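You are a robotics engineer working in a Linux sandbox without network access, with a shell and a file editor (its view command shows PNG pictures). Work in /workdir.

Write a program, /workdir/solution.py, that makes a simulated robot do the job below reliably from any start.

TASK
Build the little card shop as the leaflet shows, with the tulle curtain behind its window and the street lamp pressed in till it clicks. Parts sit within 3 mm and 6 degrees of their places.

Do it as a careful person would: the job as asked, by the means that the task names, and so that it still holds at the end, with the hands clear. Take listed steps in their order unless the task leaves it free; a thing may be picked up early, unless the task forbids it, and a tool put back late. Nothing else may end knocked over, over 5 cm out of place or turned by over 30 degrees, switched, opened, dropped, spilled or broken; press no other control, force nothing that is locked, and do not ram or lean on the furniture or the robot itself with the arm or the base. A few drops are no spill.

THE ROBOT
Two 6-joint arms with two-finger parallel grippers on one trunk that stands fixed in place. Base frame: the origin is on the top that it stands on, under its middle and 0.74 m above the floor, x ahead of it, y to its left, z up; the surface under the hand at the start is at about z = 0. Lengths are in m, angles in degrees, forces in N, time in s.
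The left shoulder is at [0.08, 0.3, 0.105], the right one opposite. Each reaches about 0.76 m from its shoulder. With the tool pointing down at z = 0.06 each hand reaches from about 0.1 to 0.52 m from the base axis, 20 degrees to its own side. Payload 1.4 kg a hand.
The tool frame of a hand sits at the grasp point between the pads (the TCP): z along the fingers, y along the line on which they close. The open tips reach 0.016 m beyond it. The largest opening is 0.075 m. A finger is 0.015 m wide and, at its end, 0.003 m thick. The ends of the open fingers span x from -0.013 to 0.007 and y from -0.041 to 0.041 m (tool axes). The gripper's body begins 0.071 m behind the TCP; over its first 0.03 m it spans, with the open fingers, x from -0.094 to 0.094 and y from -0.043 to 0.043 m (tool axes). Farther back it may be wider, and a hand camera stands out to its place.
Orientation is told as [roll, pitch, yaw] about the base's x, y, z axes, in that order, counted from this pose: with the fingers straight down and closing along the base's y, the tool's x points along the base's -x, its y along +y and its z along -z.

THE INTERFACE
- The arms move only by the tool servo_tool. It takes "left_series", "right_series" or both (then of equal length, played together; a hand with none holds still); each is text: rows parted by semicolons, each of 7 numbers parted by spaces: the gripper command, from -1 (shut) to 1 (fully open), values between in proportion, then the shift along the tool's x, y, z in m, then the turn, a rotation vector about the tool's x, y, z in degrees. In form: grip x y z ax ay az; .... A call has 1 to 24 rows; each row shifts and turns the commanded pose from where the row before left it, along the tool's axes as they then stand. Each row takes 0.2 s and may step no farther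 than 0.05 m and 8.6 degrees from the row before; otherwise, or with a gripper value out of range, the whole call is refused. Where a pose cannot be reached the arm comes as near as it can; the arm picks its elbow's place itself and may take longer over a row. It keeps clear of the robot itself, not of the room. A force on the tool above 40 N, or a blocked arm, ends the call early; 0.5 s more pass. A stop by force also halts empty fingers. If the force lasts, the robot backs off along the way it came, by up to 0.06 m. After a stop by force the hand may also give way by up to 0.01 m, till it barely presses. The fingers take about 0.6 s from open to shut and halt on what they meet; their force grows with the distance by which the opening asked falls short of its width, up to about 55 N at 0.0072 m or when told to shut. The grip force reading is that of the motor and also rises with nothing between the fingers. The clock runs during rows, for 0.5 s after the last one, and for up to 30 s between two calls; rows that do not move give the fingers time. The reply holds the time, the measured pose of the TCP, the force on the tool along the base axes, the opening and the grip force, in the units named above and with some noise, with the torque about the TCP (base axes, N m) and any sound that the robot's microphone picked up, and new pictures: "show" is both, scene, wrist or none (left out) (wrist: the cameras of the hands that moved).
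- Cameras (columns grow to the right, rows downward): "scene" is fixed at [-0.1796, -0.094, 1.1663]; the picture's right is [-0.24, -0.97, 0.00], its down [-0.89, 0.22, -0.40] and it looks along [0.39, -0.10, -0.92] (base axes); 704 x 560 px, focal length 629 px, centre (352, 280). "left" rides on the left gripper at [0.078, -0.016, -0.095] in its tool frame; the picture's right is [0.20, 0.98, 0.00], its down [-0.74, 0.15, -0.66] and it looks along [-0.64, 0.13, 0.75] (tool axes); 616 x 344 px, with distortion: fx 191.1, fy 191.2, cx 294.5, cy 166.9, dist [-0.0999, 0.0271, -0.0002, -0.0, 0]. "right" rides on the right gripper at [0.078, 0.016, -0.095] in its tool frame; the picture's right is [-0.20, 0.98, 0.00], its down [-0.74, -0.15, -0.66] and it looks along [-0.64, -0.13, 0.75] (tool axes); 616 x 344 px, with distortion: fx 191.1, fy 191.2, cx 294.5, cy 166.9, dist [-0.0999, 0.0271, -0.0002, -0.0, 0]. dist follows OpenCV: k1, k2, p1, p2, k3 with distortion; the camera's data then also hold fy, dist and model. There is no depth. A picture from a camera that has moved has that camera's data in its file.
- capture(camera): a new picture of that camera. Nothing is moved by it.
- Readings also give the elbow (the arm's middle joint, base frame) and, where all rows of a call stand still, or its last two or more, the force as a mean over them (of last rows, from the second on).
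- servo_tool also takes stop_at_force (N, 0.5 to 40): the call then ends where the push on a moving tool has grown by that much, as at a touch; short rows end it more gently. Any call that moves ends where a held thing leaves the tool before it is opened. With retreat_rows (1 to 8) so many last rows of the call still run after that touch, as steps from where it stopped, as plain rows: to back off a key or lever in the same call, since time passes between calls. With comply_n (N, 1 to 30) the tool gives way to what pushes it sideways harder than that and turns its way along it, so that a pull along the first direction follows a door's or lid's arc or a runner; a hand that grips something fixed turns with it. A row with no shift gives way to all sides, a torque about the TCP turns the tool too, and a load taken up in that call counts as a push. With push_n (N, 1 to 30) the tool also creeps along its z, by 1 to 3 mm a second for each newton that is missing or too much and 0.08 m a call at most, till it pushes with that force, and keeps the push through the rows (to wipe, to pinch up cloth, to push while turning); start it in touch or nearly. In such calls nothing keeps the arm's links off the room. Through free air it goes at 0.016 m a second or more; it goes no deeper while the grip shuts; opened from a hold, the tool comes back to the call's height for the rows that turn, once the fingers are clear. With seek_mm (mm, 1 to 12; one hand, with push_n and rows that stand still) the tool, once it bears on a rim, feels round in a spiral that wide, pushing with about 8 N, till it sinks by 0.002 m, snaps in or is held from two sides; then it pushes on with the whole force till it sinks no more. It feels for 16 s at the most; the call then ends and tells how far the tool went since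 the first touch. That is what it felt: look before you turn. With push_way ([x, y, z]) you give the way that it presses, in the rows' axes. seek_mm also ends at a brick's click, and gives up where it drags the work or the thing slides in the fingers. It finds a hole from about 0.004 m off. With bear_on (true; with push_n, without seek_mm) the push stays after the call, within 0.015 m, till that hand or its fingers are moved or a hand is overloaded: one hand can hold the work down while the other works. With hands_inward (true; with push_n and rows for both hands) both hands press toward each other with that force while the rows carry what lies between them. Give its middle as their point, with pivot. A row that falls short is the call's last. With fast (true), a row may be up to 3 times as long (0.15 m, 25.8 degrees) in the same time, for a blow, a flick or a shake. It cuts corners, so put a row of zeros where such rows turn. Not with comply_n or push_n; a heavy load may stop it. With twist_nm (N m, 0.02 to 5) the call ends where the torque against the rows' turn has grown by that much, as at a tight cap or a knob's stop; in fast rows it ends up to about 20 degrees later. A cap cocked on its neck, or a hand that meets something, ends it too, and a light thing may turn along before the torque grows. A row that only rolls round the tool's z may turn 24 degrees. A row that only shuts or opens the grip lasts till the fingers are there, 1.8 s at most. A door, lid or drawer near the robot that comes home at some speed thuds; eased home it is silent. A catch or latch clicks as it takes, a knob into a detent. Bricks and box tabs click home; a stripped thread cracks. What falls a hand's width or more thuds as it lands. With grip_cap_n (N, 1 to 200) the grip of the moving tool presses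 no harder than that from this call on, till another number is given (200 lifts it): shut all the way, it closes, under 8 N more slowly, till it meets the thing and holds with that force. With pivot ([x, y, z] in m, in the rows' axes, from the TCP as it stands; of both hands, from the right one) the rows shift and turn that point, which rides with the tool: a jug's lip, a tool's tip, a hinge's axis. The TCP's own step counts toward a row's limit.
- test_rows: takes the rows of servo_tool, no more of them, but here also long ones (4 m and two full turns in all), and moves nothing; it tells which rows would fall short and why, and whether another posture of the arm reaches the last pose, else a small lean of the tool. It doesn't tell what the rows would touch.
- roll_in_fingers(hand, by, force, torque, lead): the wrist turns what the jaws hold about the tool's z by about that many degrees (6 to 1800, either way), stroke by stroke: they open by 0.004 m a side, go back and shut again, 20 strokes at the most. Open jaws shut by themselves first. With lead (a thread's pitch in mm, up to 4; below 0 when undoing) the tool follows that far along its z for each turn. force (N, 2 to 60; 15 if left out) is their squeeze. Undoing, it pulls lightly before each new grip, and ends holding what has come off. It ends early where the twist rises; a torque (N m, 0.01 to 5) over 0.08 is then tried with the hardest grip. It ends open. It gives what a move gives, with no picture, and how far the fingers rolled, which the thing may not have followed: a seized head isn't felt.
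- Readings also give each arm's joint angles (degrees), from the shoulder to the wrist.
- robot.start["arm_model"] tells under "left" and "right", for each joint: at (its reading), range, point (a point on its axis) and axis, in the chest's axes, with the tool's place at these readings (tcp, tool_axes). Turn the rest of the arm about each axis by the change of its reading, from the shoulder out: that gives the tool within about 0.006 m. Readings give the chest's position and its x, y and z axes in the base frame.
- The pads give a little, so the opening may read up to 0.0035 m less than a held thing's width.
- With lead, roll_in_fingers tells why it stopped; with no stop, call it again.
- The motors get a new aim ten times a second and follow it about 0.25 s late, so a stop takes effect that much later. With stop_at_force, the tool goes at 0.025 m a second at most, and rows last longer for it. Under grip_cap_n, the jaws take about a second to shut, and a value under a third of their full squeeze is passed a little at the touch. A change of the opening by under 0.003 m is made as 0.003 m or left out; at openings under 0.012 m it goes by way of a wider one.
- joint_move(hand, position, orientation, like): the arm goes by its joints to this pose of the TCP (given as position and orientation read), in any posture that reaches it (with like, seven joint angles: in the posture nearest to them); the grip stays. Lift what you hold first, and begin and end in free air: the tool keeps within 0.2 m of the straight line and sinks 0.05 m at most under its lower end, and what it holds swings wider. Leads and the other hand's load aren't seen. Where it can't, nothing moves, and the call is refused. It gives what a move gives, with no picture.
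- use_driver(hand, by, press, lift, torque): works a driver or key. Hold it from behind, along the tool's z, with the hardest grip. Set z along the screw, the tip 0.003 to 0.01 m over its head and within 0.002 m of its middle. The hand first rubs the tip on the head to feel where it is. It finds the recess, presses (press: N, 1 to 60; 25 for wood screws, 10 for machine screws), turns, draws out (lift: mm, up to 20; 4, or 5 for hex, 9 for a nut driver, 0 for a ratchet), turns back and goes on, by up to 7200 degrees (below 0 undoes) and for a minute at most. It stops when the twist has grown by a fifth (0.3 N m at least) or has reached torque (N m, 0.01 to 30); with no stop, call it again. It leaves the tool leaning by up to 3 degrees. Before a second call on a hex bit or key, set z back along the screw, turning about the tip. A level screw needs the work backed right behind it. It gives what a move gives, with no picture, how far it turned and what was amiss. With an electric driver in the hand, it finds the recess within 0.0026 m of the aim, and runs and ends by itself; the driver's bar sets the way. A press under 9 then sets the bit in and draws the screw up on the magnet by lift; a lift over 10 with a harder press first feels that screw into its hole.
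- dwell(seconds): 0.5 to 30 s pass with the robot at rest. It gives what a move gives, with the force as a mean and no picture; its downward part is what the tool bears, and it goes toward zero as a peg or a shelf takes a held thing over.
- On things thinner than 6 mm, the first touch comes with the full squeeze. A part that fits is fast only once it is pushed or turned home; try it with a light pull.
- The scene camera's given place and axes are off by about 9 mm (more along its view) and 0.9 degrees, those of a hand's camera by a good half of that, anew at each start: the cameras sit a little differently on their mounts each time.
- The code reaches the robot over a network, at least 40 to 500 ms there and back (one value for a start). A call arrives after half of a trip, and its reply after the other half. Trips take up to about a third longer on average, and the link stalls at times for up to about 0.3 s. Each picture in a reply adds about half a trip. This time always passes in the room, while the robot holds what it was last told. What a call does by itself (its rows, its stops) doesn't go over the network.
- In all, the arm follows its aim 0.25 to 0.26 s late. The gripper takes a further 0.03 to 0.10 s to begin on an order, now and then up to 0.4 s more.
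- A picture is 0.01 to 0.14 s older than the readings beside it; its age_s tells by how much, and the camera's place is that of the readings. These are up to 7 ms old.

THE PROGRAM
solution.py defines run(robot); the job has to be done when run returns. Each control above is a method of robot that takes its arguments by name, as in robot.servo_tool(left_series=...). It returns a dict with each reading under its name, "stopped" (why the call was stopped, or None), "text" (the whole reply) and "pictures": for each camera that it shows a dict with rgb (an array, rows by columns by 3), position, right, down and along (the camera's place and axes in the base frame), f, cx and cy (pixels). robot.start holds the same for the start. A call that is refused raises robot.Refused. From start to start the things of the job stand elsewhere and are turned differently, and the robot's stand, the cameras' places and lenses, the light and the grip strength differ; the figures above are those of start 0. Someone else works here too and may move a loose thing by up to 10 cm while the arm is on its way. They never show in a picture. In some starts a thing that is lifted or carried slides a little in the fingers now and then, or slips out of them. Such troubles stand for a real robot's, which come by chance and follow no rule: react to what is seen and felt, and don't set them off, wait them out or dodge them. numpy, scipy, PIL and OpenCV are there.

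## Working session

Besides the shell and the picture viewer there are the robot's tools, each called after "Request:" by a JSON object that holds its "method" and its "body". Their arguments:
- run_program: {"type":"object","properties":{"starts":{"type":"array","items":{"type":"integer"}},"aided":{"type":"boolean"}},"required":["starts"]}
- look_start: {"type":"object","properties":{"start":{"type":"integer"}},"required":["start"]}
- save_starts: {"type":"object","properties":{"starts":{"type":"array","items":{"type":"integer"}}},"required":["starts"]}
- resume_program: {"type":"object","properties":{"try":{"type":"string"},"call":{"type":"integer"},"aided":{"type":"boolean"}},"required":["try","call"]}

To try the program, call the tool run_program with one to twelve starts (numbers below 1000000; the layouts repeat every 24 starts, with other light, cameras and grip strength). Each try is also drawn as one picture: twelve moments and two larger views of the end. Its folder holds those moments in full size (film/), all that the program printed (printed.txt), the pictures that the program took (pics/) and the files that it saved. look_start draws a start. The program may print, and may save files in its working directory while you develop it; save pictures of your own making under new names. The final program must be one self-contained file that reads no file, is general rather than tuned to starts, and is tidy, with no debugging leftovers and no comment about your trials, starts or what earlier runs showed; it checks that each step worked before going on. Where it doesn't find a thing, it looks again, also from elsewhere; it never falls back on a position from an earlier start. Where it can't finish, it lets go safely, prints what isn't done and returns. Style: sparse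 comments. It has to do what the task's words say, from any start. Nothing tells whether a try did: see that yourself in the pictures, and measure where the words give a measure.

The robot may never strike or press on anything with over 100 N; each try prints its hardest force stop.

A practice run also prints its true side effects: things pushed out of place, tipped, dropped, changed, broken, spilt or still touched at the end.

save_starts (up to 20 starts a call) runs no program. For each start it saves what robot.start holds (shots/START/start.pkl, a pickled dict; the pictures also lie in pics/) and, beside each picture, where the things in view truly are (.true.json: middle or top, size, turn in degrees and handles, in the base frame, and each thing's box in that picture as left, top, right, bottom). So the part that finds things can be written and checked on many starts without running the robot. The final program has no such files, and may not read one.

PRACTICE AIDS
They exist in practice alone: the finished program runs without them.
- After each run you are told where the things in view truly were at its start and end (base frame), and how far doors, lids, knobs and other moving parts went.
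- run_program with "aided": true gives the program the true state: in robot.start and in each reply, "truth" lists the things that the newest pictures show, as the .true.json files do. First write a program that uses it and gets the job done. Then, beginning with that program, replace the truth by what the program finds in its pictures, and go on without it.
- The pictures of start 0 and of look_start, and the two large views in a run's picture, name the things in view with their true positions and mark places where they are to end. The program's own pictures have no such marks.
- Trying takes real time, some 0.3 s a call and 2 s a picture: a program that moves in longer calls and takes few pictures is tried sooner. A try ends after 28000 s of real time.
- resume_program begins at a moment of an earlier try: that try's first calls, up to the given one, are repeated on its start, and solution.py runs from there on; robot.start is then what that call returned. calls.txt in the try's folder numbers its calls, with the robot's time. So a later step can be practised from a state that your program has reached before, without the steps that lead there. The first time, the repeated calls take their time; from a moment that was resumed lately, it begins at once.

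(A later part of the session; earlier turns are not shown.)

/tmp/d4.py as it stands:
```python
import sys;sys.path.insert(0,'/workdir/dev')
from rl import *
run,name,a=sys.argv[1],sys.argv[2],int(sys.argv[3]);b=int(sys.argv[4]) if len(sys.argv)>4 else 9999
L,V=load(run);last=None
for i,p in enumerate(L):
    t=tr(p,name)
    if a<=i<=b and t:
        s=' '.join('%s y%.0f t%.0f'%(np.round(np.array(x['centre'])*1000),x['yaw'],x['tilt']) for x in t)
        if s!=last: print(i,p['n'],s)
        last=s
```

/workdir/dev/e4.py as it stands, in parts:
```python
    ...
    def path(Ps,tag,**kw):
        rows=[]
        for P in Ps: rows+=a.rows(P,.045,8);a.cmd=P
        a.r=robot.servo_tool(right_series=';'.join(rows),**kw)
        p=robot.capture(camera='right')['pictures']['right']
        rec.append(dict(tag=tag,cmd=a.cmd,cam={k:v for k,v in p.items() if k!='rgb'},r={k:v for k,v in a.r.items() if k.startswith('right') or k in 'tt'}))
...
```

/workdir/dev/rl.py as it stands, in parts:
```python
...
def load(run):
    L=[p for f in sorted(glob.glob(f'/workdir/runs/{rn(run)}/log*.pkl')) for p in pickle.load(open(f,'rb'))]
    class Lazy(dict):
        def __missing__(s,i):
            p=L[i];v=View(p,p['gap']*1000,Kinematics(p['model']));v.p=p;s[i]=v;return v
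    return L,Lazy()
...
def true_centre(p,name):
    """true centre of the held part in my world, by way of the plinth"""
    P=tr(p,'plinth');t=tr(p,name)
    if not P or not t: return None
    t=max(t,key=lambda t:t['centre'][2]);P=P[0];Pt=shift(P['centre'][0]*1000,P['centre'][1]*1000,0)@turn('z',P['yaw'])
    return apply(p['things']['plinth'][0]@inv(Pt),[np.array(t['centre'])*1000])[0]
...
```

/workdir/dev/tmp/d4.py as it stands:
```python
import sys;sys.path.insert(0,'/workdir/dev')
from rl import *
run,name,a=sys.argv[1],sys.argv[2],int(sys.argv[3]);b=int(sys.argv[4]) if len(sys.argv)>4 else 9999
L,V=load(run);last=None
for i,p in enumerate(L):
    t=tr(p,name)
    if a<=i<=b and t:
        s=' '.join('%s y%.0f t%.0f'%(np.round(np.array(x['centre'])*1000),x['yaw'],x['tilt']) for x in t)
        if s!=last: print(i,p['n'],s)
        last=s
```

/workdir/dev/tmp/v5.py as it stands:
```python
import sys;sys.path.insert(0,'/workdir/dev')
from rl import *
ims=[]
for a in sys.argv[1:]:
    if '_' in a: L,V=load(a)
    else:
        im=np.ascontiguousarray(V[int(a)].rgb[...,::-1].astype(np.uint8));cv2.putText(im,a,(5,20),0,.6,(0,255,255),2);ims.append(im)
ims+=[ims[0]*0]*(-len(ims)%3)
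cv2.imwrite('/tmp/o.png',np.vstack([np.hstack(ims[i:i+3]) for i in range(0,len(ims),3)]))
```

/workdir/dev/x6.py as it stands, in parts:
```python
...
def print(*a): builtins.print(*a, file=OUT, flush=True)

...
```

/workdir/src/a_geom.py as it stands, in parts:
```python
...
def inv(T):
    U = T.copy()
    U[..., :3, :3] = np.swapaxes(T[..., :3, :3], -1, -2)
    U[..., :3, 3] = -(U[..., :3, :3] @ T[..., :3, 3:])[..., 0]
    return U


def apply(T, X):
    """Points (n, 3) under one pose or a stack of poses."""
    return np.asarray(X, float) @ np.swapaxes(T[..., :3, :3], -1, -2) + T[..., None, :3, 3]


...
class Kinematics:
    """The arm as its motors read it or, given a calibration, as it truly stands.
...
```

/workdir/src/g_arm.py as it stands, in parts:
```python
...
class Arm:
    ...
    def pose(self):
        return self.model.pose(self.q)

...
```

```bash
cd /workdir && python dev/tmp/d4.py 64_90 curtain 85 170; python dev/tmp/d4.py 64_90 plinth 30 130; python dev/tmp/v5.py 64_90 65 68 69 87 91 112
```

```text
85 437 [ 182. -131.   45.] y-91 t0
87 443 [ 181. -131.   45.] y-90 t1
88 446 [ 174. -139.  167.] y-89 t19
89 450 [ 274. -338.  163.] y89 t10
90 452 [ 277. -348.   65.] y90 t0
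91 456 [ 278. -349.   61.] y89 t1
92 486 [ 278. -349.   58.] y90 t1
93 518 [ 279. -349.   59.] y90 t1
94 542 [ 278. -346.   61.] y89 t1
95 569 [ 279. -349.   61.] y90 t2
96 593 [ 278. -344.   59.] y90 t1
97 604 [ 284. -340.  192.] y96 t25
98 606 [ 478. -188.  174.] y130 t28
99 609 [ 387. -430.  189.] y-96 t34
100 611 [ 334. -157.  204.] y-34 t14
101 614 [ 294. -147.  154.] y90 t6
102 616 [ 295. -147.   61.] y89 t6
103 620 [ 296. -152.   60.] y89 t2
104 634 [ 292. -152.   45.] y90 t3
109 648 [ 293. -152.   45.] y89 t0
110 651 [ 292. -153.  162.] y89 t4
111 653 [ 267. -340.  161.] y90 t10
112 655 [ 276. -346.   63.] y89 t0
113 659 [ 277. -345.   59.] y89 t1
114 685 [ 284. -345.   46.] y89 t11
124 718 [ 277. -345.   47.] y89 t0
125 727 [ 279. -345.   47.] y88 t4
135 760 [ 276. -345.   47.] y87 t0
136 769 [ 283. -346.   46.] y88 t11
146 802 [ 276. -345.   47.] y88 t0
147 811 [ 269. -345.   46.] y87 t11
157 842 [ 275. -345.   47.] y87 t0
158 851 [ 276. -345.   47.] y88 t0
30 70 [ 285. -320.   51.] y-90 t0
114 685 [ 286. -320.   51.] y-91 t0
125 727 [ 286. -319.   51.] y-92 t0
```

View /tmp/o.png

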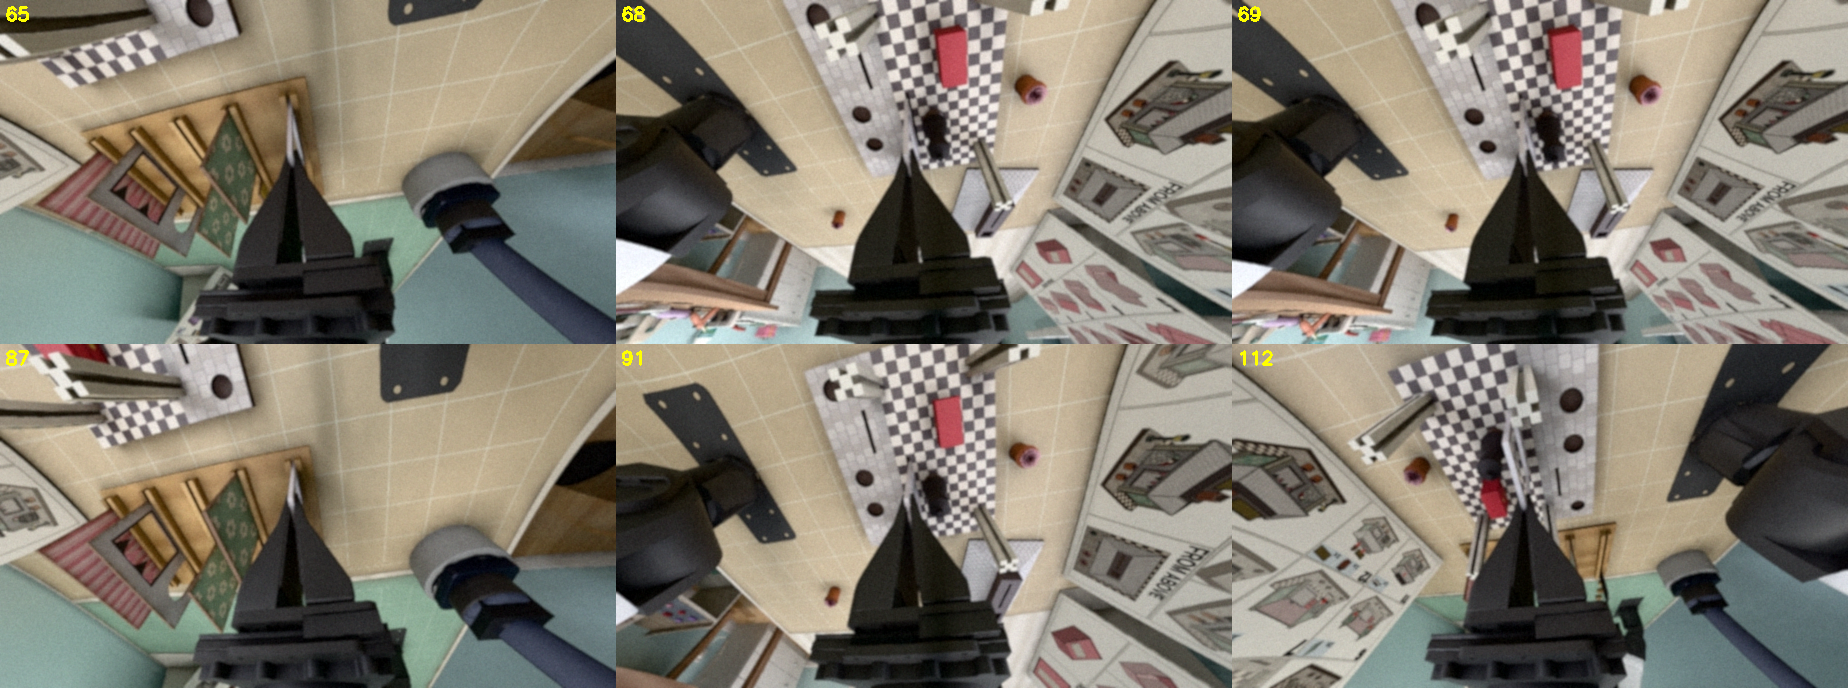

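```bash
cd /workdir && cat dev/hook.py dev/x6.py dev/rl.py
```

```text
# ================================================================ dev
import pickle, time
np.set_printoptions(precision=2, suppress=True, linewidth=170)
LOG = []; TAG = ['']; TRUTH = {}
NAMES = {'counter': 'little shop counter', 'dress form': 'little dress form', 'lamp': 'little street lamp', 'roof': 'lattice roof',
         'chimney': 'brick chimney', 'left pot': 'little rose pot', 'right pot': 'little rose pot', 'curtain': 'tulle curtain',
         'rear wall': 'striped rear wall', 'left wall': 'short side wall', 'right wall': 'short side wall', 'gate': 'arched gate',
         'front wall': 'shop front wall', 'sign': 'roof sign', 'plinth': 'shop plinth'}
B = [None]


def note_truth(r):
    d = {}
    for t in r.get('truth') or []:
        T = shift(t['centre'][0] * 1000, t['centre'][1] * 1000, t['foot_top_z'][0] * 1000) @ turn('z', t['yaw'])
        if not any(np.linalg.norm(T - U) < 3 for U, _ in d.get(t['name'], [])):
            d.setdefault(t['name'], []).append((T, t))
    TRUTH.update(d)
    return d


def _look(self):
    r = self.robot.capture(camera='right'); p = dict(r['pictures']['right']); note_truth(r); b = B[0]
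    v = View(p, self.gap, self.model); v.index = len(LOG)
    p.update(tag=TAG[0], gap=self.gap / 1000, truth=r.get('truth'), q=self.q, aim=self.aim, model=self.model.values,
             things={t.name: (t.pose, t.local if t is b.load else None) for t in [b.plinth, b.rack] + b.parts if t.local is not None and (t.base is not b.rack or b.rack.local is not None)}, n=COUNT[0], site=b.site.pose if b.load else None, shown=getattr(b, 'shown', None))
    LOG.append(p)
    return v
Arm.look = _look


def true_in_plinth(name, near=None):
    P = TRUTH['shop plinth'][0][0]
    l = [(vector(inv(P) @ T)[[0, 1, 2, 5]], t['tilt']) for T, t in TRUTH.get(NAMES[name], [])]
    return l if near is None or not l else min(l, key=lambda x: np.linalg.norm(x[0][:2] - near[:2, 3]))


def extra(r):
    return [l[:230] for l in r['text'].split('\n') if not l.startswith(('left', 'chest', 'right_', 't:', 'truth', 'right joints'))]


CALLS = []; STATES = {}; RESUME = None; COUNT = [0]


class Spy:
    def __init__(self, robot): self._r = robot
    def __getattr__(self, k):
        f = getattr(self._r, k)
        if k not in ('servo_tool', 'capture', 'joint_move', 'dwell', 'test_rows'): return f
        def g(**kw):
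            COUNT[0] += 1
            r = f(**kw)
            if k not in ('capture', 'test_rows'):
                CALLS.append(dict(n=COUNT[0], kind=k, tag=TAG[0], t=r['t'], force=r['right_ft_force'], torque=r['right_wrist_torque'], gap=r['right_finger_gap'], extra=extra(r), stopped=r['stopped'],
                                  joints=r['right_joint angles'], opts={a: v for a, v in kw.items() if a != 'right_series'}))
                if r['stopped'] or CALLS[-1]['extra']: print('   !! call', COUNT[0], r['stopped'], CALLS[-1]['extra'])
            return r
        return g


_send = Arm.send
def _send2(self, path, **o):
    r = _send(self, path, **o); CALLS[-1].update(aim=self.aim.copy(), q=self.q.copy(), sag=self.sag.copy())
    return r
Arm.send = _send2


def snapshot(b):
    a = b.arm
    STATES[COUNT[0]] = pickle.loads(pickle.dumps(dict(n=COUNT[0], tag=TAG[0], model=a.model.values, arm={k: getattr(a, k) for k in ('aim', 'sag', 'opening', 'in_step', 'clicked')}, load=b.load and b.load.name,
        b={k: v for k, v in vars(b).items() if k in ('shown', 'grip', 'margin', 'grasp', 'twist', 'shaken', 'roomy')}, unchecked=[p.name for p in b.unchecked], imprint=vars(b.imprint) if b.load else None, flags={t.name: (t.seated, t.dropped, t.sway, t.bias, t.settings) for t in b.parts}, truth=TRUTH,
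        things={t.name: ('arm' if t.base is a else t.base and t.base.name, t.local) for t in [b.plinth, b.rack] + b.parts},
        site=b.load and (b.site.host and b.site.host.name, b.site.mouth, b.site.depth, b.site.attitude))))
    return COUNT[0]


def restore(b, S):
    a = b.arm; a.model = Kinematics(S['model']); vars(a).update(S['arm']); vars(b).update(S['b']); COUNT[0] = S['n']; TRUTH.update(S['truth'])
    by = {t.name: t for t in [b.plinth, b.rack] + b.parts}; by['arm'] = a; by[None] = None
    for n, (base, local) in S['things'].items(): by[n].base, by[n].local = by[base], local
    if S['site']: b.site = Site(by[S['site'][0]], *S['site'][1:])
    b.load = by[S['load']]; b.unchecked = [by[n] for n in S.get('unchecked', [])]
    for n, f in S['flags'].items(): by[n].seated, by[n].dropped, by[n].sway, by[n].bias, by[n].settings = f
    b.origin = Site(None, (0, 0, 0), 0)
    if b.load: b.imprint = Imprint.__new__(Imprint); vars(b.imprint).update(S['imprint'])


def save():
    for i in range(0, min(len(LOG), 500), 50): pickle.dump(LOG[i:i + 50], open('log%03d.pkl' % i, 'wb'))
    pickle.dump((CALLS, STATES), open('calls.pkl', 'wb'))

import builtins
def print(*a): builtins.print(*a, file=OUT, flush=True)

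def wrap_print(name, show, cls=Builder, before=False):
    f = getattr(cls, name)
    def g(self, *a, **k):
        if before: show(self, *a)
        r = f(self, *a, **k)
        if not before: show(self, *a)
        return r
    setattr(cls, name, g)
def rel(b): return vector(inv(b.site.pose) @ (b.load.pose if b.load else b.arm.pose))
def F(b): return b.arm.reply['right_ft_force']
def truth_of(b, part):
    if not TRUTH or 'shop plinth' not in TRUTH or part.base is b.rack: return ''
    want = inv(b.plinth.pose) @ part.home.pose; want[2, 3] -= 2.5 * (part.home.host is not b.plinth); t = true_in_plinth(part.name, want)
    return 'TRUE %s tilt %s' % (t[0] - vector(want)[[0, 1, 2, 5]], t[1]) if len(t) else ''
def show_load(b, v):
    d = getattr(b.imprint, 'dbg', None); b.imprint.dbg = None
    if d and d[1] > d[0] + .04: print('   load', len(LOG) - 1, '%.2f %.2f' % d[:2], d[2], 'SLID' if d[1] >= d[0] + .1 else '')
wrap_print('lower', lambda b, h: print('   lower %.0f' % h, rel(b), 'F', F(b)))
wrap_print('wedge', lambda b: print('   wedge', rel(b), 'F', F(b)))
wrap_print('straddle', lambda b, p, g: print('   straddle', vector(inv(p.pose @ g) @ b.arm.pose), p.bias))
wrap_print('check_load', show_load)
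wrap_print('track_plinth', lambda b, v: print('   plinth', vector(b.plinth.pose)[[0, 1, 2, 5]], np.array(v.dbg).round(2)))
wrap_print('locate', lambda b, t, *a: print('   locate', t.name, len(LOG) - 1, '%.2f' % b.support, vector(t.pose)[[0, 1, 2, 5]]))
wrap_print('search', lambda b, t, *a: print('   search', t.name, '%.2f %.2f' % b.found, '' if t.local is None else 'tilt %.0f' % tilt_of(t.pose)))
wrap_print('press', lambda a, p, f: print('   press', f, rel(B[0]), 'F', F(B[0])), Arm)
wrap_print('close_on', lambda b, p, g, r: print('==', p.name, 'cost %.1f' % b.cost, 'tilt %.0f' % np.degrees(np.arcsin(g[2, 0])), g[:3, 3], 'to', np.round(b.site.mouth), 'pic', len(LOG), 'call', COUNT[0]), before=True)
wrap_print('lift', lambda b, d: print('   gap %.1f force %.0f' % (b.arm.gap, b.arm.reply['right_grip_force']), 'call', snapshot(b)))
wrap_print('take', lambda b, p, g: print('   take', vector(b.shown @ g), vector(p.local @ g)))
wrap_print('examine', lambda b, p: print(' examine', p.name, '%.2f' % b.seen[0], b.seen[1].round(1), truth_of(b, p), 'pic', len(LOG), np.round(b.seen[2], 2)))
wrap_print('click_in', lambda b, l: (b.arm.look(), print(' clicked', truth_of(b, l))))
wrap_print('advance', lambda b, p: (TAG.__setitem__(0, p.name), snapshot(b)), before=True)
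wrap_print('recover', lambda b, t: print(' recover', COUNT[0], len(LOG)), before=True)
wrap_print('survey', lambda b: TAG.__setitem__(0, 'survey'), before=True)
_init = Builder.__init__
def _init2(self, robot):
    _init(self, robot); B[0] = self
    if RESUME: restore(self, RESUME); self.survey = lambda: None
Builder.__init__ = _init2
_run = run


def run(robot):
    global OUT; OUT = open('dev.txt', 'w')
    try:
        _run(Spy(robot)); B[0].arm.look(); import resource; print('t', B[0].arm.reply['t'], 'MB', resource.getrusage(0).ru_maxrss // 1024, 'cpu %.0f' % time.process_time())
    except Exception:
        import traceback; print('CRASH', traceback.format_exc())
    finally:
        save(); OUT.close()
from lib import *
def rn(run):
    a=run.strip('/').split('_');return glob.glob('/workdir/runs/%03d_*%s'%(int(a[0]),'start'+a[1].replace('start','') if len(a)>1 else ''))[0].split('/')[-1]
def load(run):
    L=[p for f in sorted(glob.glob(f'/workdir/runs/{rn(run)}/log*.pkl')) for p in pickle.load(open(f,'rb'))]
    class Lazy(dict):
        def __missing__(s,i):
            p=L[i];v=View(p,p['gap']*1000,Kinematics(p['model']));v.p=p;s[i]=v;return v
    return L,Lazy()
def calls(run): return pickle.load(open(f'/workdir/runs/{rn(run)}/calls.pkl','rb'))[0]
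_pl=Thing('plinth',PLINTH);KIT={p.name:p for p in kit(_pl,Thing('rack',RACK))};SH={n:p.shape for n,p in KIT.items()};SH.update(plinth=PLINTH,rack=RACK)
def scr(v,*but): return [v.fingers]+[(SH[n],T) for n,(T,_) in v.p['things'].items() if n not in but]
def whole(v,names,S=2.9):
    pts=[]
    for n,col in zip(names,[(0,255,0),(255,0,255),(0,255,255),(255,255,0)]*4):
        T=v.p['things'][n][0];p,_=v.outline(SH[n],T,scr(v,n));pts.append((v.pixel(apply(inv(v.camera)@T,p)),col))
    return zoom(v,np.array([[0,0],[615,343]]),S=S,pad=0,pts=pts)
NAMES = {'counter': 'little shop counter', 'dress form': 'little dress form', 'lamp': 'little street lamp', 'roof': 'lattice roof',
         'chimney': 'brick chimney', 'left pot': 'little rose pot', 'right pot': 'little rose pot', 'curtain': 'tulle curtain',
         'rear wall': 'striped rear wall', 'left wall': 'short side wall', 'right wall': 'short side wall', 'gate': 'arched gate',
         'front wall': 'shop front wall', 'sign': 'roof sign', 'plinth': 'shop plinth'}
def tr(p,name): return [t for t in p['truth'] or [] if t['name']==NAMES[name]]
def true_centre(p,name):
    """true centre of the held part in my world, by way of the plinth"""
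    P=tr(p,'plinth');t=tr(p,name)
    if not P or not t: return None
    t=max(t,key=lambda t:t['centre'][2]);P=P[0];Pt=shift(P['centre'][0]*1000,P['centre'][1]*1000,0)@turn('z',P['yaw'])
    return apply(p['things']['plinth'][0]@inv(Pt),[np.array(t['centre'])*1000])[0]
def episodes(L):
    out={}
    for i,p in enumerate(L):
        if p['tag'] in KIT: out.setdefault(p['tag'],[]).append(i)
    return out
def true_local(L,V,name,idx):
    """true centre in the hand frame"""
    c=[apply(inv(V[i].hand),[true_centre(L[i],name)])[0] for i in idx if L[i]['things'][name][1] is not None and i>=idx[0]+5 and true_centre(L[i],name) is not None]
    return np.mean(c,0) if c else None
SURVEYS=['020_start%d/'%s for s in (1,2,3,4,9,11,14,16,18,21,22,23)]
def survey(run):
    """views re-placed with the calibrated model, and true poses in my world"""
    L=pickle.load(open(glob.glob(f'/workdir/runs/{run}log.pkl')[0],'rb'));m=Kinematics(L[19]['model'])
    V=[View(p,p['gap']*1000,m) for p in L[:19]];T={}
    for p in L[:20]:
        for t in p['truth'] or []:
            U=shift(t['centre'][0]*1000,t['centre'][1]*1000,t['foot_top_z'][0]*1000)@turn('z',t['yaw'])
            l=T.setdefault(t['name'],[]);k=[i for i,W in enumerate(l) if np.linalg.norm(W-U)<3]
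            if not k: l.append(U)
    P=L[19]['things']['plinth'][0];Q=T['shop plinth'][-1]
    a=np.angle(complex(*(P[:2,3]-BASE[:2]))/complex(*(Q[:2,3]-BASE[:2])),deg=True);A=shift(*BASE)@turn('z',a)@shift(*-BASE);A=P@inv(Q)
    out={n:[A@U for U in T.get(NAMES[n],[])] for n in NAMES}
    out['rack']=[A@level(T['shop front wall'][0],0)@shift(0,-56)];out['plinth']=[P]
    return V,out,m
```

```bash
cd /workdir && cat > dev/tmp/h1.py <<'E'
import sys;sys.path.insert(0,'/workdir/dev')
from rl import *
import os
rows=[]
for d in sorted(glob.glob('/workdir/runs/05[4-9]_*')+glob.glob('/workdir/runs/06[04]_*')):
    b=os.path.basename(d)
    try: L,V=load(b)
    except Exception as e: continue
    if not L or not L[0]['truth']: continue
    done=None
    for i,p in enumerate(L):
        held=[n for n,(T,loc) in p['things'].items() if loc is not None]
        if not held: done=None;continue
        n=held[0]
        if KIT[n].slot is None or done==n or p['site'] is None: continue
        T,loc=p['things'][n]
        off=(T-p['site'])[:3,3]
        home=p['things']['plinth'][0]
        if np.linalg.norm(off[:2])>6 or off[2]>KIT[n].home.depth+9 or np.linalg.norm((inv(home)@p['site'])[:2,3])>110: continue
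        c=true_centre(p,n)
        if c is None: continue
        hand=Kinematics(p['model']).pose(p['q'])
        mid=(SH[n].high+SH[n].low)/2 if hasattr(SH[n],'low') else [0,0,SH[n].high[2]/2]
        e=apply(inv(T),[c])[0]-mid
        s=apply(inv(loc)@p['shown'],[mid])[0]-mid
        rows.append((b,n,i,e[0],e[1],s[0],s[1]));done=n
pickle.dump(rows,open('/tmp/h1.pkl','wb'))
for n in sorted(set(r[1] for r in rows)):
    a=np.array([r[3:] for r in rows if r[1]==n])
    print(n,len(a),'true mean',a[:,:2].mean(0).round(2),'sd',a[:,:2].std(0).round(2),'shown sd',a[:,2:].std(0).round(2),'corr x %.2f y %.2f'%(np.corrcoef(a[:,0],a[:,2])[0,1],np.corrcoef(a[:,1],a[:,3])[0,1]),'slope %.2f'%np.polyfit(a[:,2],a[:,0],1)[0], 'max',np.abs(a[:,0]).max().round(1))
E
python dev/tmp/h1.py
```

```text
curtain 91 true mean [0.06 3.26] sd [ 1.19 10.69] shown sd [15.38  0.45] corr x 0.09 y 0.11 slope 0.01 max 3.3
front wall 46 true mean [-0.24  0.03] sd [1.12 0.7 ] shown sd [1.12 0.54] corr x 0.42 y 0.56 slope 0.42 max 2.5
gate 46 true mean [-0.22 -0.26] sd [0.79 0.75] shown sd [5.13 0.29] corr x 0.16 y 0.22 slope 0.02 max 2.0
left wall 40 true mean [-0.19  0.26] sd [0.91 0.61] shown sd [0.51 0.37] corr x 0.46 y 0.46 slope 0.82 max 2.5
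rear wall 40 true mean [-0.1  0.1] sd [1.16 0.67] shown sd [1.48 0.3 ] corr x -0.09 y 0.58 slope -0.07 max 2.3
right wall 41 true mean [0.08 0.11] sd [1.04 0.61] shown sd [0.65 0.43] corr x 0.65 y 0.43 slope 1.04 max 2.5
sign 37 true mean [-0.31  0.05] sd [1.   0.77] shown sd [2.39 0.39] corr x 0.37 y 0.18 slope 0.15 max 2.6
```

```bash
cd /workdir && grep -n "" runs/064_start94/dev.txt | cut -c1-200 | awk '/== right pot/{f=1} f{print}' | head -90; cat runs/064_start94/printed.txt | head
```

```text
150:== right pot cost 4.0 tilt -40 [ 0.  0. 27.] to [ 46. -58.  16.] pic 140 call 545
151:   locate right pot 140 0.67 [ 322.51 -858.18    0.     -0.  ]
152:Trouble with the right pot: the right pot is not where it was.
153: recover 549 142
154:   search right pot 0.68 0.49 tilt 0
155:   locate right pot 147 0.66 [ 323.88 -855.81    0.21   -0.  ]
156:== right pot cost 4.0 tilt -40 [ 0.  0. 27.] to [ 46. -58.  16.] pic 148 call 565
157:   locate right pot 148 0.65 [ 323.08 -857.82    0.21    0.  ]
158:   locate right pot 149 0.48 [ 323.3  -858.41    0.4     0.  ]
159:   take [ 2.92 -0.29 -0.93  0.47  0.92 -0.02] [ 2.92 -0.29 -0.93  0.47  0.92 -0.02]
160:   gap 20.8 force 55 call 578
161:   plinth [ 350.89 -493.11    0.2   -65.35] 0.76
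162:   plinth [ 350.22 -494.43    0.49  -65.79] 0.82
163:   plinth [ 350.46 -494.56    0.42  -65.83] 0.82
164:   lower -2 [-0.31 -1.2   6.23 -0.04 -0.11 -0.33] F [-1.0, -1.3, 5.7]
165:   lower 22 [-0.53 -3.24 21.95 -0.16  0.   -0.15] F [-0.1, -2.8, -0.6]
166:   plinth [ 350.63 -494.45    0.41  -65.76] 0.82
167:   lower -2 [ 0.6  -1.15  6.12 -0.29 -0.83 -0.45] F [-0.2, -0.1, 5.4]
168:   lower 22 [ 2.23 -3.61 21.16 -0.09 -0.73  0.01] F [0.3, -0.9, -0.9]
169:   plinth [ 350.79 -494.1     0.44  -65.71] 0.83
170:   lower -2 [ 4.42  3.17  5.8  -0.11 -0.44 -0.52] F [-0.3, -1.9, 7.4]
171:   lower 12 [ 5.14  2.76 13.31  0.26 -0.36 -0.14] F [-0.9, -0.6, -1.5]
172:   plinth [ 350.62 -494.33    0.38  -65.76] 0.83
173:   lower -2 [ 1.51 -1.08  5.73 -0.43 -0.29 -0.32] F [-1.3, -0.3, 6.8]
174:   lower 12 [ 2.52 -1.95 13.66 -0.07 -0.47 -0.01] F [-0.7, 0.8, -1.0]
175:   load 158 0.29 0.37 [-0.5   1.    8.75] 
176:   plinth [ 351.04 -493.74    0.51  -65.63] 0.83
177:   lower -2 [ 2.75 -3.21  4.93 -0.69 -0.47  0.08] F [-0.3, 0.0, 4.0]
178:   lower 12 [ 4.67 -3.89 10.23  0.15 -0.26  0.17] F [-1.4, 1.5, -1.0]
179:   plinth [ 350.72 -494.36    0.31  -65.72] 0.81
180:   lower -2 [ 1.77 -2.21  5.65 -0.31 -1.08 -0.17] F [-0.5, -1.1, 5.0]
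181:   lower 12 [ 3.44 -4.   10.73 -0.06 -0.49 -0.04] F [-0.7, -0.1, -2.0]
182:   plinth [ 350.25 -495.05    0.42  -65.81] 0.82
183:   lower -2 [-0.68 -2.5   6.14 -0.68 -0.22 -0.08] F [0.2, -1.4, 4.8]
184:   lower 12 [-1.86 -4.57 14.41 -0.41  0.08 -0.07] F [-0.3, 1.2, -0.9]
185:   plinth [ 350.42 -494.73    0.55  -65.72] 0.84
186:   lower -2 [ 0.69 -5.52  5.36 -1.12 -0.49  0.01] F [0.1, 1.5, 3.9]
187:   lower 12 [ 0.25 -6.94 12.62 -0.52 -0.07  0.05] F [-1.2, 2.9, -1.1]
188:   load 162 0.17 0.26 [ 0.25 -2.    1.75] 
189:   plinth [ 350.78 -494.3     0.47  -65.7 ] 0.82
190:   lower -2 [ 3.84 -3.93  5.09 -0.49 -0.63 -0.16] F [0.6, -1.2, 5.7]
191:   lower 12 [ 4.96 -2.8   9.99  0.2  -0.57 -0.08] F [0.3, -0.4, -1.6]
192:   plinth [ 350.43 -494.58    0.45  -65.78] 0.8
193:   lower -2 [-1.83  1.12  4.77 -0.38 -0.09 -0.19] F [-1.1, -1.2, 4.4]
194:   lower 12 [-1.49 -1.69 11.88 -0.36  0.03 -0.05] F [0.0, -0.6, -1.1]
195:   load 164 -0.04 0.06 [-1.5  6.  -1.5] 
196:   plinth [ 351.17 -493.9     0.76  -65.59] 0.81
197:   lower -2 [ 2.14 -1.88  4.41 -0.34 -0.12 -0.06] F [1.0, -0.9, 4.6]
198:   lower 12 [ 2.48 -2.26 11.52 -0.02 -0.13 -0.07] F [0.8, 0.5, -1.0]
199:   load 165 -0.05 0.06 [ 1.  12.5 -5. ] SLID
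200:   plinth [ 350.64 -494.51    0.55  -65.67] 0.82
201:   lower -2 [-2.27 -1.39 -1.11 -0.38  0.07 -0.08] F [0.4, 0.6, 0.6]
202:   press 6 [ -2.56   4.97 -10.63   1.61   0.    -0.19] F [0.6, -1.1, 4.6]
203:   plinth [ 351.17 -494.21    0.38  -65.77] [ 52.   113.76  50.64  38.     8.13]
204: examine right pot 0.27 [-2.1  2.3 -0.4 -0.3 -0.4  0. ] TRUE [ 0.77 -6.61 -2.   24.  ] tilt 105 pic 171 5
205:   search right pot 0.58 0.44 tilt 85
206:   ends [(85, np.float64(0.44), np.float32(0.03)), (95, np.float64(0.51), np.float32(0.453))]
207:== right pot cost 11.1 tilt 90 [11.  0. 12.] to [  96. -618.    0.] pic 179 call 760
208:   locate right pot 179 0.59 [ 299.18 -571.59   28.84 -104.13]
209:   locate right pot 180 0.54 [ 299.43 -571.48   28.83 -103.62]
210:   take [ 0.01  0.    0.72  0.   -0.04  0.  ] [ 0.01  0.    0.72  0.   -0.04  0.  ]
211:   gap 19.2 force 55 call 771
212:   lower -3 [ 2.25  2.43 -1.82  0.04  0.12 -0.1 ] F [-0.7, -0.6, 6.3]
213:== right pot cost 5.4 tilt 45 [ 7.78  0.   27.78] to [  96. -618.    0.] pic 185 call 782
214:   locate right pot 185 0.42 [  76.48 -615.6    10.11 -128.97]
215:   locate right pot 186 0.49 [  73.79 -616.75   10.15 -128.98]
216:   take [ 0.59 -0.35  0.93 -0.2  -0.27 -0.03] [ 0.59 -0.35  0.93 -0.2  -0.27 -0.03]
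217:   gap 21.4 force 55 call 795
218:   lower -3 [ 1.31  0.49  1.72  0.36 -0.11 -0.03] F [0.2, 1.4, 3.7]
219:== right pot cost 1.3 tilt -0 [ 0.  0. 27.] to [ 46. -58.  16.] pic 191 call 806
220:   locate right pot 191 0.67 [  94.96 -618.53    0.02  171.46]
221:   locate right pot 192 0.62 [  94.49 -618.97    0.04  171.46]
222:   take [-1.12 -0.49  1.45  0.61 -0.26  0.  ] [-1.12 -0.49  1.45  0.61 -0.26  0.  ]
223:   gap 21.4 force 55 call 818
224:   plinth [ 351.43 -493.84   -0.16  -65.74] 0.79
225:   SWIVEL [-0.22  0.02 -0.01 -0.42 -1.35  0.  ] 0.59 0.79
226:   plinth [ 350.85 -495.4    -0.05  -65.93] 0.72
227:   plinth [ 350.65 -495.9    -0.02  -65.98] 0.74
228:   lower -2 [ 1.17  0.03 -0.79 -0.41 -0.05  0.01] F [1.1, -0.7, 4.2]
229:   press 6 [ 2.87 -0.47 -1.76 -0.73 -0.35  0.  ] F [-0.6, 1.0, 7.5]
230: examine right pot 0.60 [-0.8 -1.1 -0.1  0.2 -0.2  0. ] TRUE [ -0.86  -0.41  -0.   -70.  ] tilt 0 pic 199 1
231:== lamp cost 2.5 tilt 10 [ 0.  0. 23.] to [-80. -60.  16.] pic 199 call 838
232:   locate lamp 199 0.75 [ 151.29 -823.75    0.03    0.  ]
233:   locate lamp 200 0.79 [ 151.66 -823.46    0.08    0.  ]
234:   take [-3.08 -0.67  0.75 -0.91  0.94 -0.01] [-3.08 -0.67  0.75 -0.91  0.94 -0.01]
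235:   gap 16.3 force 55 call 858
236:   plinth [ 351.11 -493.73    0.27  -65.59] [ 84.   188.99 115.85  61.     9.55]
237:   plinth [ 350.98 -495.31   -0.02  -65.76] [66.   63.05 32.16 44.    7.89]
238:   plinth [ 350.58 -495.75   -0.15  -65.78] 0.74
239:   lower -2 [-0.88  1.07  0.01 -0.09  0.21 -0.21] F [-0.2, -1.1, 5.6]
```

```bash
cd /workdir && cat src/i_bench.py
```

```text
# ---------------------------------------------------------------- the work place

def spread_out(q, count):
    """Of many joint angles, a few that differ as much as can be."""
    chosen = [0]
    for _ in range(count - 1):
        apart = np.linalg.norm((q[:, None] - q[chosen]) * [1.5, 1, 1, 1, 1, .5], axis=2)
        chosen.append(apart.min(1).argmax())
    return list(q[chosen])


def enough(thing, support):
    """Tells whether an outline is supported well enough; the rack's and a fallen pot's show but poorly."""
    return support > (.3 if thing.shape is RACK or thing.shape is POT and thing.dropped else .39)


class Bench:
    """Keeps track of where things are, and moves the hand about between them."""

    def __init__(self, robot):
        self.arm, self.random = Arm(robot), np.random.default_rng(1)
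        self.plinth, self.rack = Thing('plinth', PLINTH), Thing('rack', RACK)
        self.parts, self.load, self.margin = kit(self.plinth, self.rack), None, 45
        for part in self.parts:
            if part.slot:
                part.base, part.local = self.rack, part.slot.local

    def family(self, thing):
        """A thing and all that it carries, each with its pose in the thing's frame."""
        members = {thing: EYE}
        for part in self.parts:
            if part.base is thing:
                members.update({member: part.local @ T for member, T in self.family(part).items()})
        return members

    def obstacles(self, *others):
        roots = [t for t in [self.plinth, self.rack] + self.parts if t.base is None and t.local is not None]
        return [(thing.shape, root.pose @ T) for root in roots for thing, T in self.family(root).items()
                if thing not in others]

    def space(self):
        load = self.load and (self.load.shape, self.load.local)
        return Space(self.arm.model, self.obstacles(), max(self.arm.gap, self.arm.opening), load)

    def ceiling(self):
        tops = [apply(T, shape.corners)[:, 2].max() for shape, T in self.obstacles()]
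        return max([POST_TOP] + tops) + self.margin + 6 * bool(self.load)

    def rise(self):
        path = self.space().column(self.arm.q, self.ceiling())
        if len(path) > 1:
            self.arm.go(path[1:])
        if not self.arm.in_step:
            self.arm.set_aim()

    def travel(self, q):
        self.rise()
        self.arm.go(self.space().route(self.arm.q, q, self.ceiling()))

    def joints(self, hand, pivot):
        q, _ = within_reach(self.arm.model, hand, pivot, 12)
        if np.isnan(q).any():
            raise NoWay('out of reach')
        return q

    def way_down(self, hand, pivot):
        """Joint angles from over the ceiling down to a pose of the hand."""
        return self.space().column(self.joints(hand, pivot), self.ceiling())[::-1]

    def viewpoints(self, target, near, far, slant=0, count=20000):
        """Joint angles, over the ceiling, from which the camera has a point well in view."""
        model, space, draw = self.arm.model, self.space(), lambda a, b: self.random.uniform(a, b, count)
        lean, wide = (20 + slant / 2, 1.2) if self.load else (40 + slant, .7 + slant / 60)
        cameras = turn('z', draw(-180, 180)) @ turn('x', draw(-lean, lean)) @ turn('y', draw(-lean, lean)) @ DOWN @ MOUNT
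        sight = unit(np.c_[draw(-wide, wide), draw(-.5, -.2), np.ones(count)])
        sight *= draw(near, far)[:, None]
        rays = (cameras[:, :3, :3] @ sight[..., None])[..., 0]
        cameras[:, :3, 3] = target - rays
        hands = cameras @ inv(model.mount)
        k = (unit(rays)[:, 2] < slant / 100 - .6) & (from_base(hands) > 150) & (from_base(hands @ inv(WRIST_TO_TCP)) > 115)
        if self.load:
            mount = inv(self.load.local) @ model.mount
            k &= ~self.load.shape.hides(mount[:3, 3], apply(mount, sight), 25)
        seen = k.copy()
        for shape, T in self.obstacles():
            spot = apply(inv(T), [target])
            if shape.distance(spot)[0] > 1:
                seen[seen] = ~shape.hides(spot[0], apply(inv(T), cameras[seen, :3, 3]), 0)
        q = model.joints(hands[seen if seen.sum() > k.sum() / 10 else k])
        q = q[(model.room(q) > 3) & (q[:, 0] < 50) & (q[:, 2] > 30)][:2000]
        q = q[space.height(model.pose(q)) > self.ceiling() + 8][:400]
        return q[space.clearance(q) > 25] if len(q) else q

    def tour(self, stops):
        """Takes a picture at each of the joint angles, the nearest first."""
        views = []
        while stops:
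            with contextlib.suppress(NoWay):
                self.travel(stops.pop(np.abs(stops - self.arm.q).max(1).argmin()))
            views.append(self.arm.look())
        return views

    def watch(self, targets, near, far):
        """Takes a picture of each of the points, from a place that is not far to go to."""
        views = []
        for target in targets:
            q = self.viewpoints(target, near, far)
            if len(q):
                views += self.tour([q[np.abs(q - self.arm.q).max(1).argsort()[len(q) // 20]]])
        return views

    def circle_round(self, target, count, near=170, far=300):
        """Takes pictures of a point from different sides."""
        for extra, slant in ((0, 0), (100, 0), (200, 30)):
            q = self.viewpoints(target, near, far + extra, slant)
            if len(q) > 20:
                break
        return self.tour(spread_out(q[np.abs(q - self.arm.q).max(1).argsort()] if len(q) else self.arm.q[None], count))

    def sweep(self):
        """Pictures of the whole work place."""
        rounds = [(r, a) for r, way in ((440, 1), (190, -1)) for a in [25, -8, -40, -72, -105][::way]]
        return self.watch([apply(shift(*BASE) @ turn('z', a), [(r, 0, 0)])[0] for r, a in rounds], 280, 340)

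    def screens(self, view, *others):
        held = [(self.load.shape, view.hand @ self.load.local)] if self.load and self.load not in others else []
        return [view.fingers, (ARM_FOOT, EYE), (UPPER_ARM, view.shoulder)] + held + self.obstacles(*others)

    def sights(self, views, *others):
        return [(view, EYE, self.screens(view, *others)) for view in views]

    def floors(self, views):
        """Those of the pictures in which the plinth's floor can be read."""
        for view in views:
            view.board = read_floor(view, [view.fingers])
        return [view for view in views if view.board]

    def calibrate(self, floors):
        """Looks at the plinth from all round and fits the arm to that; gives the pictures."""
        for _ in range(4):
            self.plinth.put(level(floors[-1].camera @ floors[-1].board[0], 0))
            views = self.circle_round(apply(self.plinth.pose, [(0, 25, FLOOR)])[0], 9)
            fresh = self.floors(views)
            for used in (floors + fresh, fresh) if len(fresh) > 5 else ():
                model, errors = calibrate(self.arm.model, used)
                if errors.max() < 4:
                    self.arm.model, self.margin = model, 14
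                    used[-1].place(model)
                    self.plinth.put(level(used[-1].camera @ used[-1].board[0], 0))
                    return views
            floors = fresh or floors
        raise Trouble('the arm could not be calibrated')

    def survey(self):
        self.arm.opening, views, floors = 10, [], []
        for _ in range(3):
            if not floors:
                views = self.sweep()
                floors = self.floors(views)
        if not floors:
            raise Trouble('the plinth is nowhere to be seen')
        views += self.calibrate(floors)
        for view in views:
            view.place(self.arm.model)
        loose = [self.rack] + [part for part in self.parts if not part.slot]
        for thing in sorted(loose, key=lambda thing: -thing.shape.high[0]):
            self.search(thing, views)
        for thing in loose + [self.plinth]:
            if thing.local is None or not self.confirm(thing):
                self.find(thing)
        self.arm.set_aim()

    def assembly(self, thing):
        """The shape and the coloured points of a thing with all that it carries."""
        family = self.family(thing)
        return (joined([(member.shape, T) for member, T in family.items()]),
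                [(apply(T, [point])[0], colour) for member, T in family.items()
                 for point, colour in PAINT.get(member.shape, [])])

    def match(self, thing, T, views, reach, swing):
        """Fits a thing's outline near T; gives the pose and the support."""
        shape, sights = self.assembly(thing)[0], self.sights(views, *self.family(thing))
        sights.sort(key=lambda s: -len(s[0].outline(shape, T, s[2])[0]) / np.sum((s[0].camera - T)[:3, 3] ** 2))
        middle = apply(T, [thing.shape.middle])[0]
        radius = np.abs(apply(T, shape.corners) - middle)[:, :2].max()
        swing = 0 if thing.round and not fallen(T) else swing
        ranges = span(reach, 1.5), span(reach, 1.5), 0, 0, 0, span(swing, min(100 / radius, 7.5))
        if thing.dropped:
            return fit(shape, T, sights[:6], ranges, (9, 9, .3, .3, .3, swing + .1), 1., inv(T) @ shift(*middle))
        play = 1 if thing.base is None else 4
        return fit(shape, level(T, T[2, 3]), sights[:6], ranges, (9, 9, .3 * play, .1 * play, .1 * play, swing + .1), 1.)

    def room_on_table(self, z, limit, *others):
        """For each cell of the table, how far the nearest thing is at a height."""
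        taken = self.obstacles(*others) + [(ROOM, EYE), (ARM_FOOT, EYE)]
        return np.min([shape.distance(apply(inv(T), TABLE + [0, 0, z]), limit) for shape, T in taken], 0)

    def search(self, thing, views, near=None):
        """Looks for a thing by its colours and outline; tells whether it seems to be there.

        A dropped thing may lie in any way, on the table or on something flat.
        """
        (shape, paint), family, found = self.assembly(thing), self.family(thing), [(0, None, 0)]
        small = shape.high[0] < 25
        for floor in (0, RACK_FLOOR, FLOOR) if thing.dropped else (0,):
            allowed = self.room_on_table(floor + 6, 10, *family) > 3
            if floor:
                allowed &= self.room_on_table(floor - 2, 10, *family) < 0
            if near is not None:
                allowed &= np.linalg.norm(TABLE[..., :2] - near[:2], axis=2) < 200
            for A in attitudes(thing.shape)[:None if thing.dropped else 1] if paint and allowed.any() else ():
                A, circuit = shift(z=floor) @ A, 360 if fallen(A) else 1 if thing.round else 360 / thing.turns
                peaks = colour_peaks([(apply(A, [point])[0], colour) for point, colour in paint], views,
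                                     np.arange(0, circuit, 15 if small else 4), allowed, 3)
                if near is not None and thing is self.rack:
                    peaks.append((peaks[0][0], thing.pose))
                found += [(colour, *self.match(thing, T @ A, views, 7.5, 45 if small else 6))
                          for colour, T in peaks if colour > .2]
        for colour, T, _ in sorted(found[1:], key=lambda f: f[0] * f[2])[-2:]:
            middle = shift(*apply(T, [shape.middle])[0])
            found += [(colour, *self.match(thing, middle @ turn('z', yaw) @ inv(middle) @ T, views, 9, 30))
                      for yaw in range(0, 360, 45) if fallen(T)]
        if thing.dropped:
            found[1:] = [f for f in found[1:] if separation(shape, f[1][None], self.obstacles(*family))[0] > -5]
        colour, T, support = max(found, key=lambda f: f[0] * f[2])
        self.found = colour, support  # dev
        if colour * support > .15:
            thing.put(T)
        return colour * support > .15

    def locate(self, thing, views, reach, swing):
        """Renews a thing's pose from pictures; tells whether it is there."""
        T, support = self.match(thing, thing.pose, views, reach, swing)
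        self.support = support  # dev
        if enough(thing, support):
            thing.put(T, thing.base)
        return enough(thing, support)

    def confirm(self, thing):
        """Looks closely at where a thing seems to be; tells whether it is there."""
        views = self.circle_round(thing.middle + [0, 0, 12], 4 if thing is self.rack or thing.dropped else 2, 150, 260)
        if thing.shape in (ROOF, RACK):
            thing.put(max((self.match(thing, thing.pose @ turn('z', a), views, 3, 2) for a in (0, 180)),
                          key=lambda f: f[1])[0])
        if thing.dropped:
            return self.make_out(thing, views)
        return self.locate(thing, views, 6, 4) and (thing is not self.plinth or self.track_plinth(views[-1]))

    def make_out(self, part, views):
        """Settles how a dropped part lies, flat or askew, and which end is its top; tells whether it is there."""
        fits = [self.match(part, part.pose, views, 6, 9)]
        fits.append(fit_askew(part.shape, fits[0][0], self.sights(views, *self.family(part))))
        T, support = max(fits, key=lambda f: f[1])
        self.support = support  # dev
        if part.shape in TOP_MARKS:
            marks, colour = TOP_MARKS[part.shape]
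            fits = [self.match(part, U, views, 4.5, 0) for U in (T, T @ shift(z=part.shape.high[2]) @ ON_HEAD)]
            print('   ends', [(round(tilt_of(f[0])), round(f[1], 2), likeness(views, apply(f[0], marks), colour).mean().round(3)) for f in fits])  # dev
            T, _ = max(fits, key=lambda f: f[1] + 3 * likeness(views, apply(f[0], marks), colour).mean() - on_head(f[0]) / 15)
        part.put(T)
        return enough(part, support)

    def find(self, thing):
        """Looks for a thing round where it last was, and then everywhere."""
        for n, near in enumerate(([] if thing.local is None else [thing.pose[:3, 3]] * 2) + [None] * 2):
            thing.dropped |= n > 0 and thing.shape in FALLEN
            views = self.sweep() if near is None else self.circle_round(near + [0, 0, 20], 4, 260, 360)
            if thing is self.plinth and any(self.track_plinth(view) for view in views[::-1]):
                return
            if self.search(thing, views, near) and self.confirm(thing):
                return
        raise Trouble(f'the {thing.name} is nowhere to be seen')

    def read_plinth(self, view):
        """The plinth's pose from its floor, or None where that does not show."""
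        view.board = read_floor(view, self.screens(view, self.plinth), self.plinth.pose)
        if view.board:
            T, cov = view.camera @ view.board[0], view.board[1]
            off = vector(inv(T) @ level(T, 0))[2:5]
            return T @ frame(cov[:, 2:5] @ np.linalg.solve(cov[2:5, 2:5] + np.diag([.5, .15, .15]) ** 2, off))

    def track_plinth(self, view):
        """Renews the plinth's pose from its floor, its outline or its walls; tells whether it was seen."""
        known, T, support = self.plinth.pose, self.read_plinth(view), 1
        if T is None or np.linalg.norm((T - known)[:3, 3]) > 5:
            fits = [align(PLINTH, U, self.sights([view], self.plinth), level(U, 0), (1, 1, .2, .05, .05, .4))
                    for U in (known, T) if U is not None]
            T, support = max(fits, key=lambda f: f[1])
            view.dbg = support  # dev
        if support > .47:
            self.plinth.put(T)
        return support > .47 or self.match(self.plinth, known, [view], 1.5, 0)[1] > .39

    def track(self, host, views):
        """Renews the pose of what a part stands in or goes into."""
        known = self.plinth.pose
        seen = self.track_plinth(views[-1]) if host is self.plinth else host is None or self.locate(host, views, 1.5, 0)
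        if not seen or np.abs(self.plinth.pose - known).max() > 20:
            raise Astray(host.base or host)

    def stance(self, part, views):
        """The pose in which a part that has been set in shows in pictures, and the support for it."""
        racked, sights = part.base is self.rack, self.sights(views, part)
        lean = 12 * (racked or part.shape in CARDS)
        ranges = span(15 if racked else 1.5, 1.5), span(1.5, 1.5), 0, span(lean, 1), 0, 0
        T, support = fit(part.shape, part.pose, sights, ranges, (1 + 8 * racked, 1, .5, lean / 2 + .7, .7, 1), 1., shift(z=4))
        fits = [(T, support)]
        for side in (-1, 1) if lean and not racked else ():
            poses = part.pose @ jams(part.shape, side)
            T = poses[score_poses(part.shape, part.pose, poses, sights, 1.).argmax()]
            T, support = align(part.shape, T, sights, T, (1, .5, .3, 1, .3, .5))
            fits.append((T, support - .05))
        return max(fits, key=lambda f: f[1])

    def examine(self, part):
        """Looks at a part that has been set in; gives its pose as seen, or None if it does not show there."""
        top, views = apply(part.pose, [(0, 0, part.shape.high[2] + 2)])[0], []
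        host = self.rack if part.base is self.rack else self.plinth
        if np.linalg.norm((self.arm.pose[:3, 3] - top)[:2]) < 60:
            views.append(self.arm.look())
        if part.shape in CARDS or host is self.rack or not views:
            views += self.circle_round(top, 2, 150, 240)
        T, support = self.stance(part, views)
        if support < .43 or tilt_of(T) > 1.8:
            views += self.circle_round(top, 4, 150, 240)
            self.track(host, views)
            T, support = self.stance(part, views)
        self.seen = support, vector(inv(part.pose) @ T), len(views)  # dev
        colours = [likeness(views, apply(T, [point]), colour)[0] for point, colour in PAINT.get(part.shape, [])]
        return T if support + .2 * np.mean(colours or [.5]) > .38 else None
```

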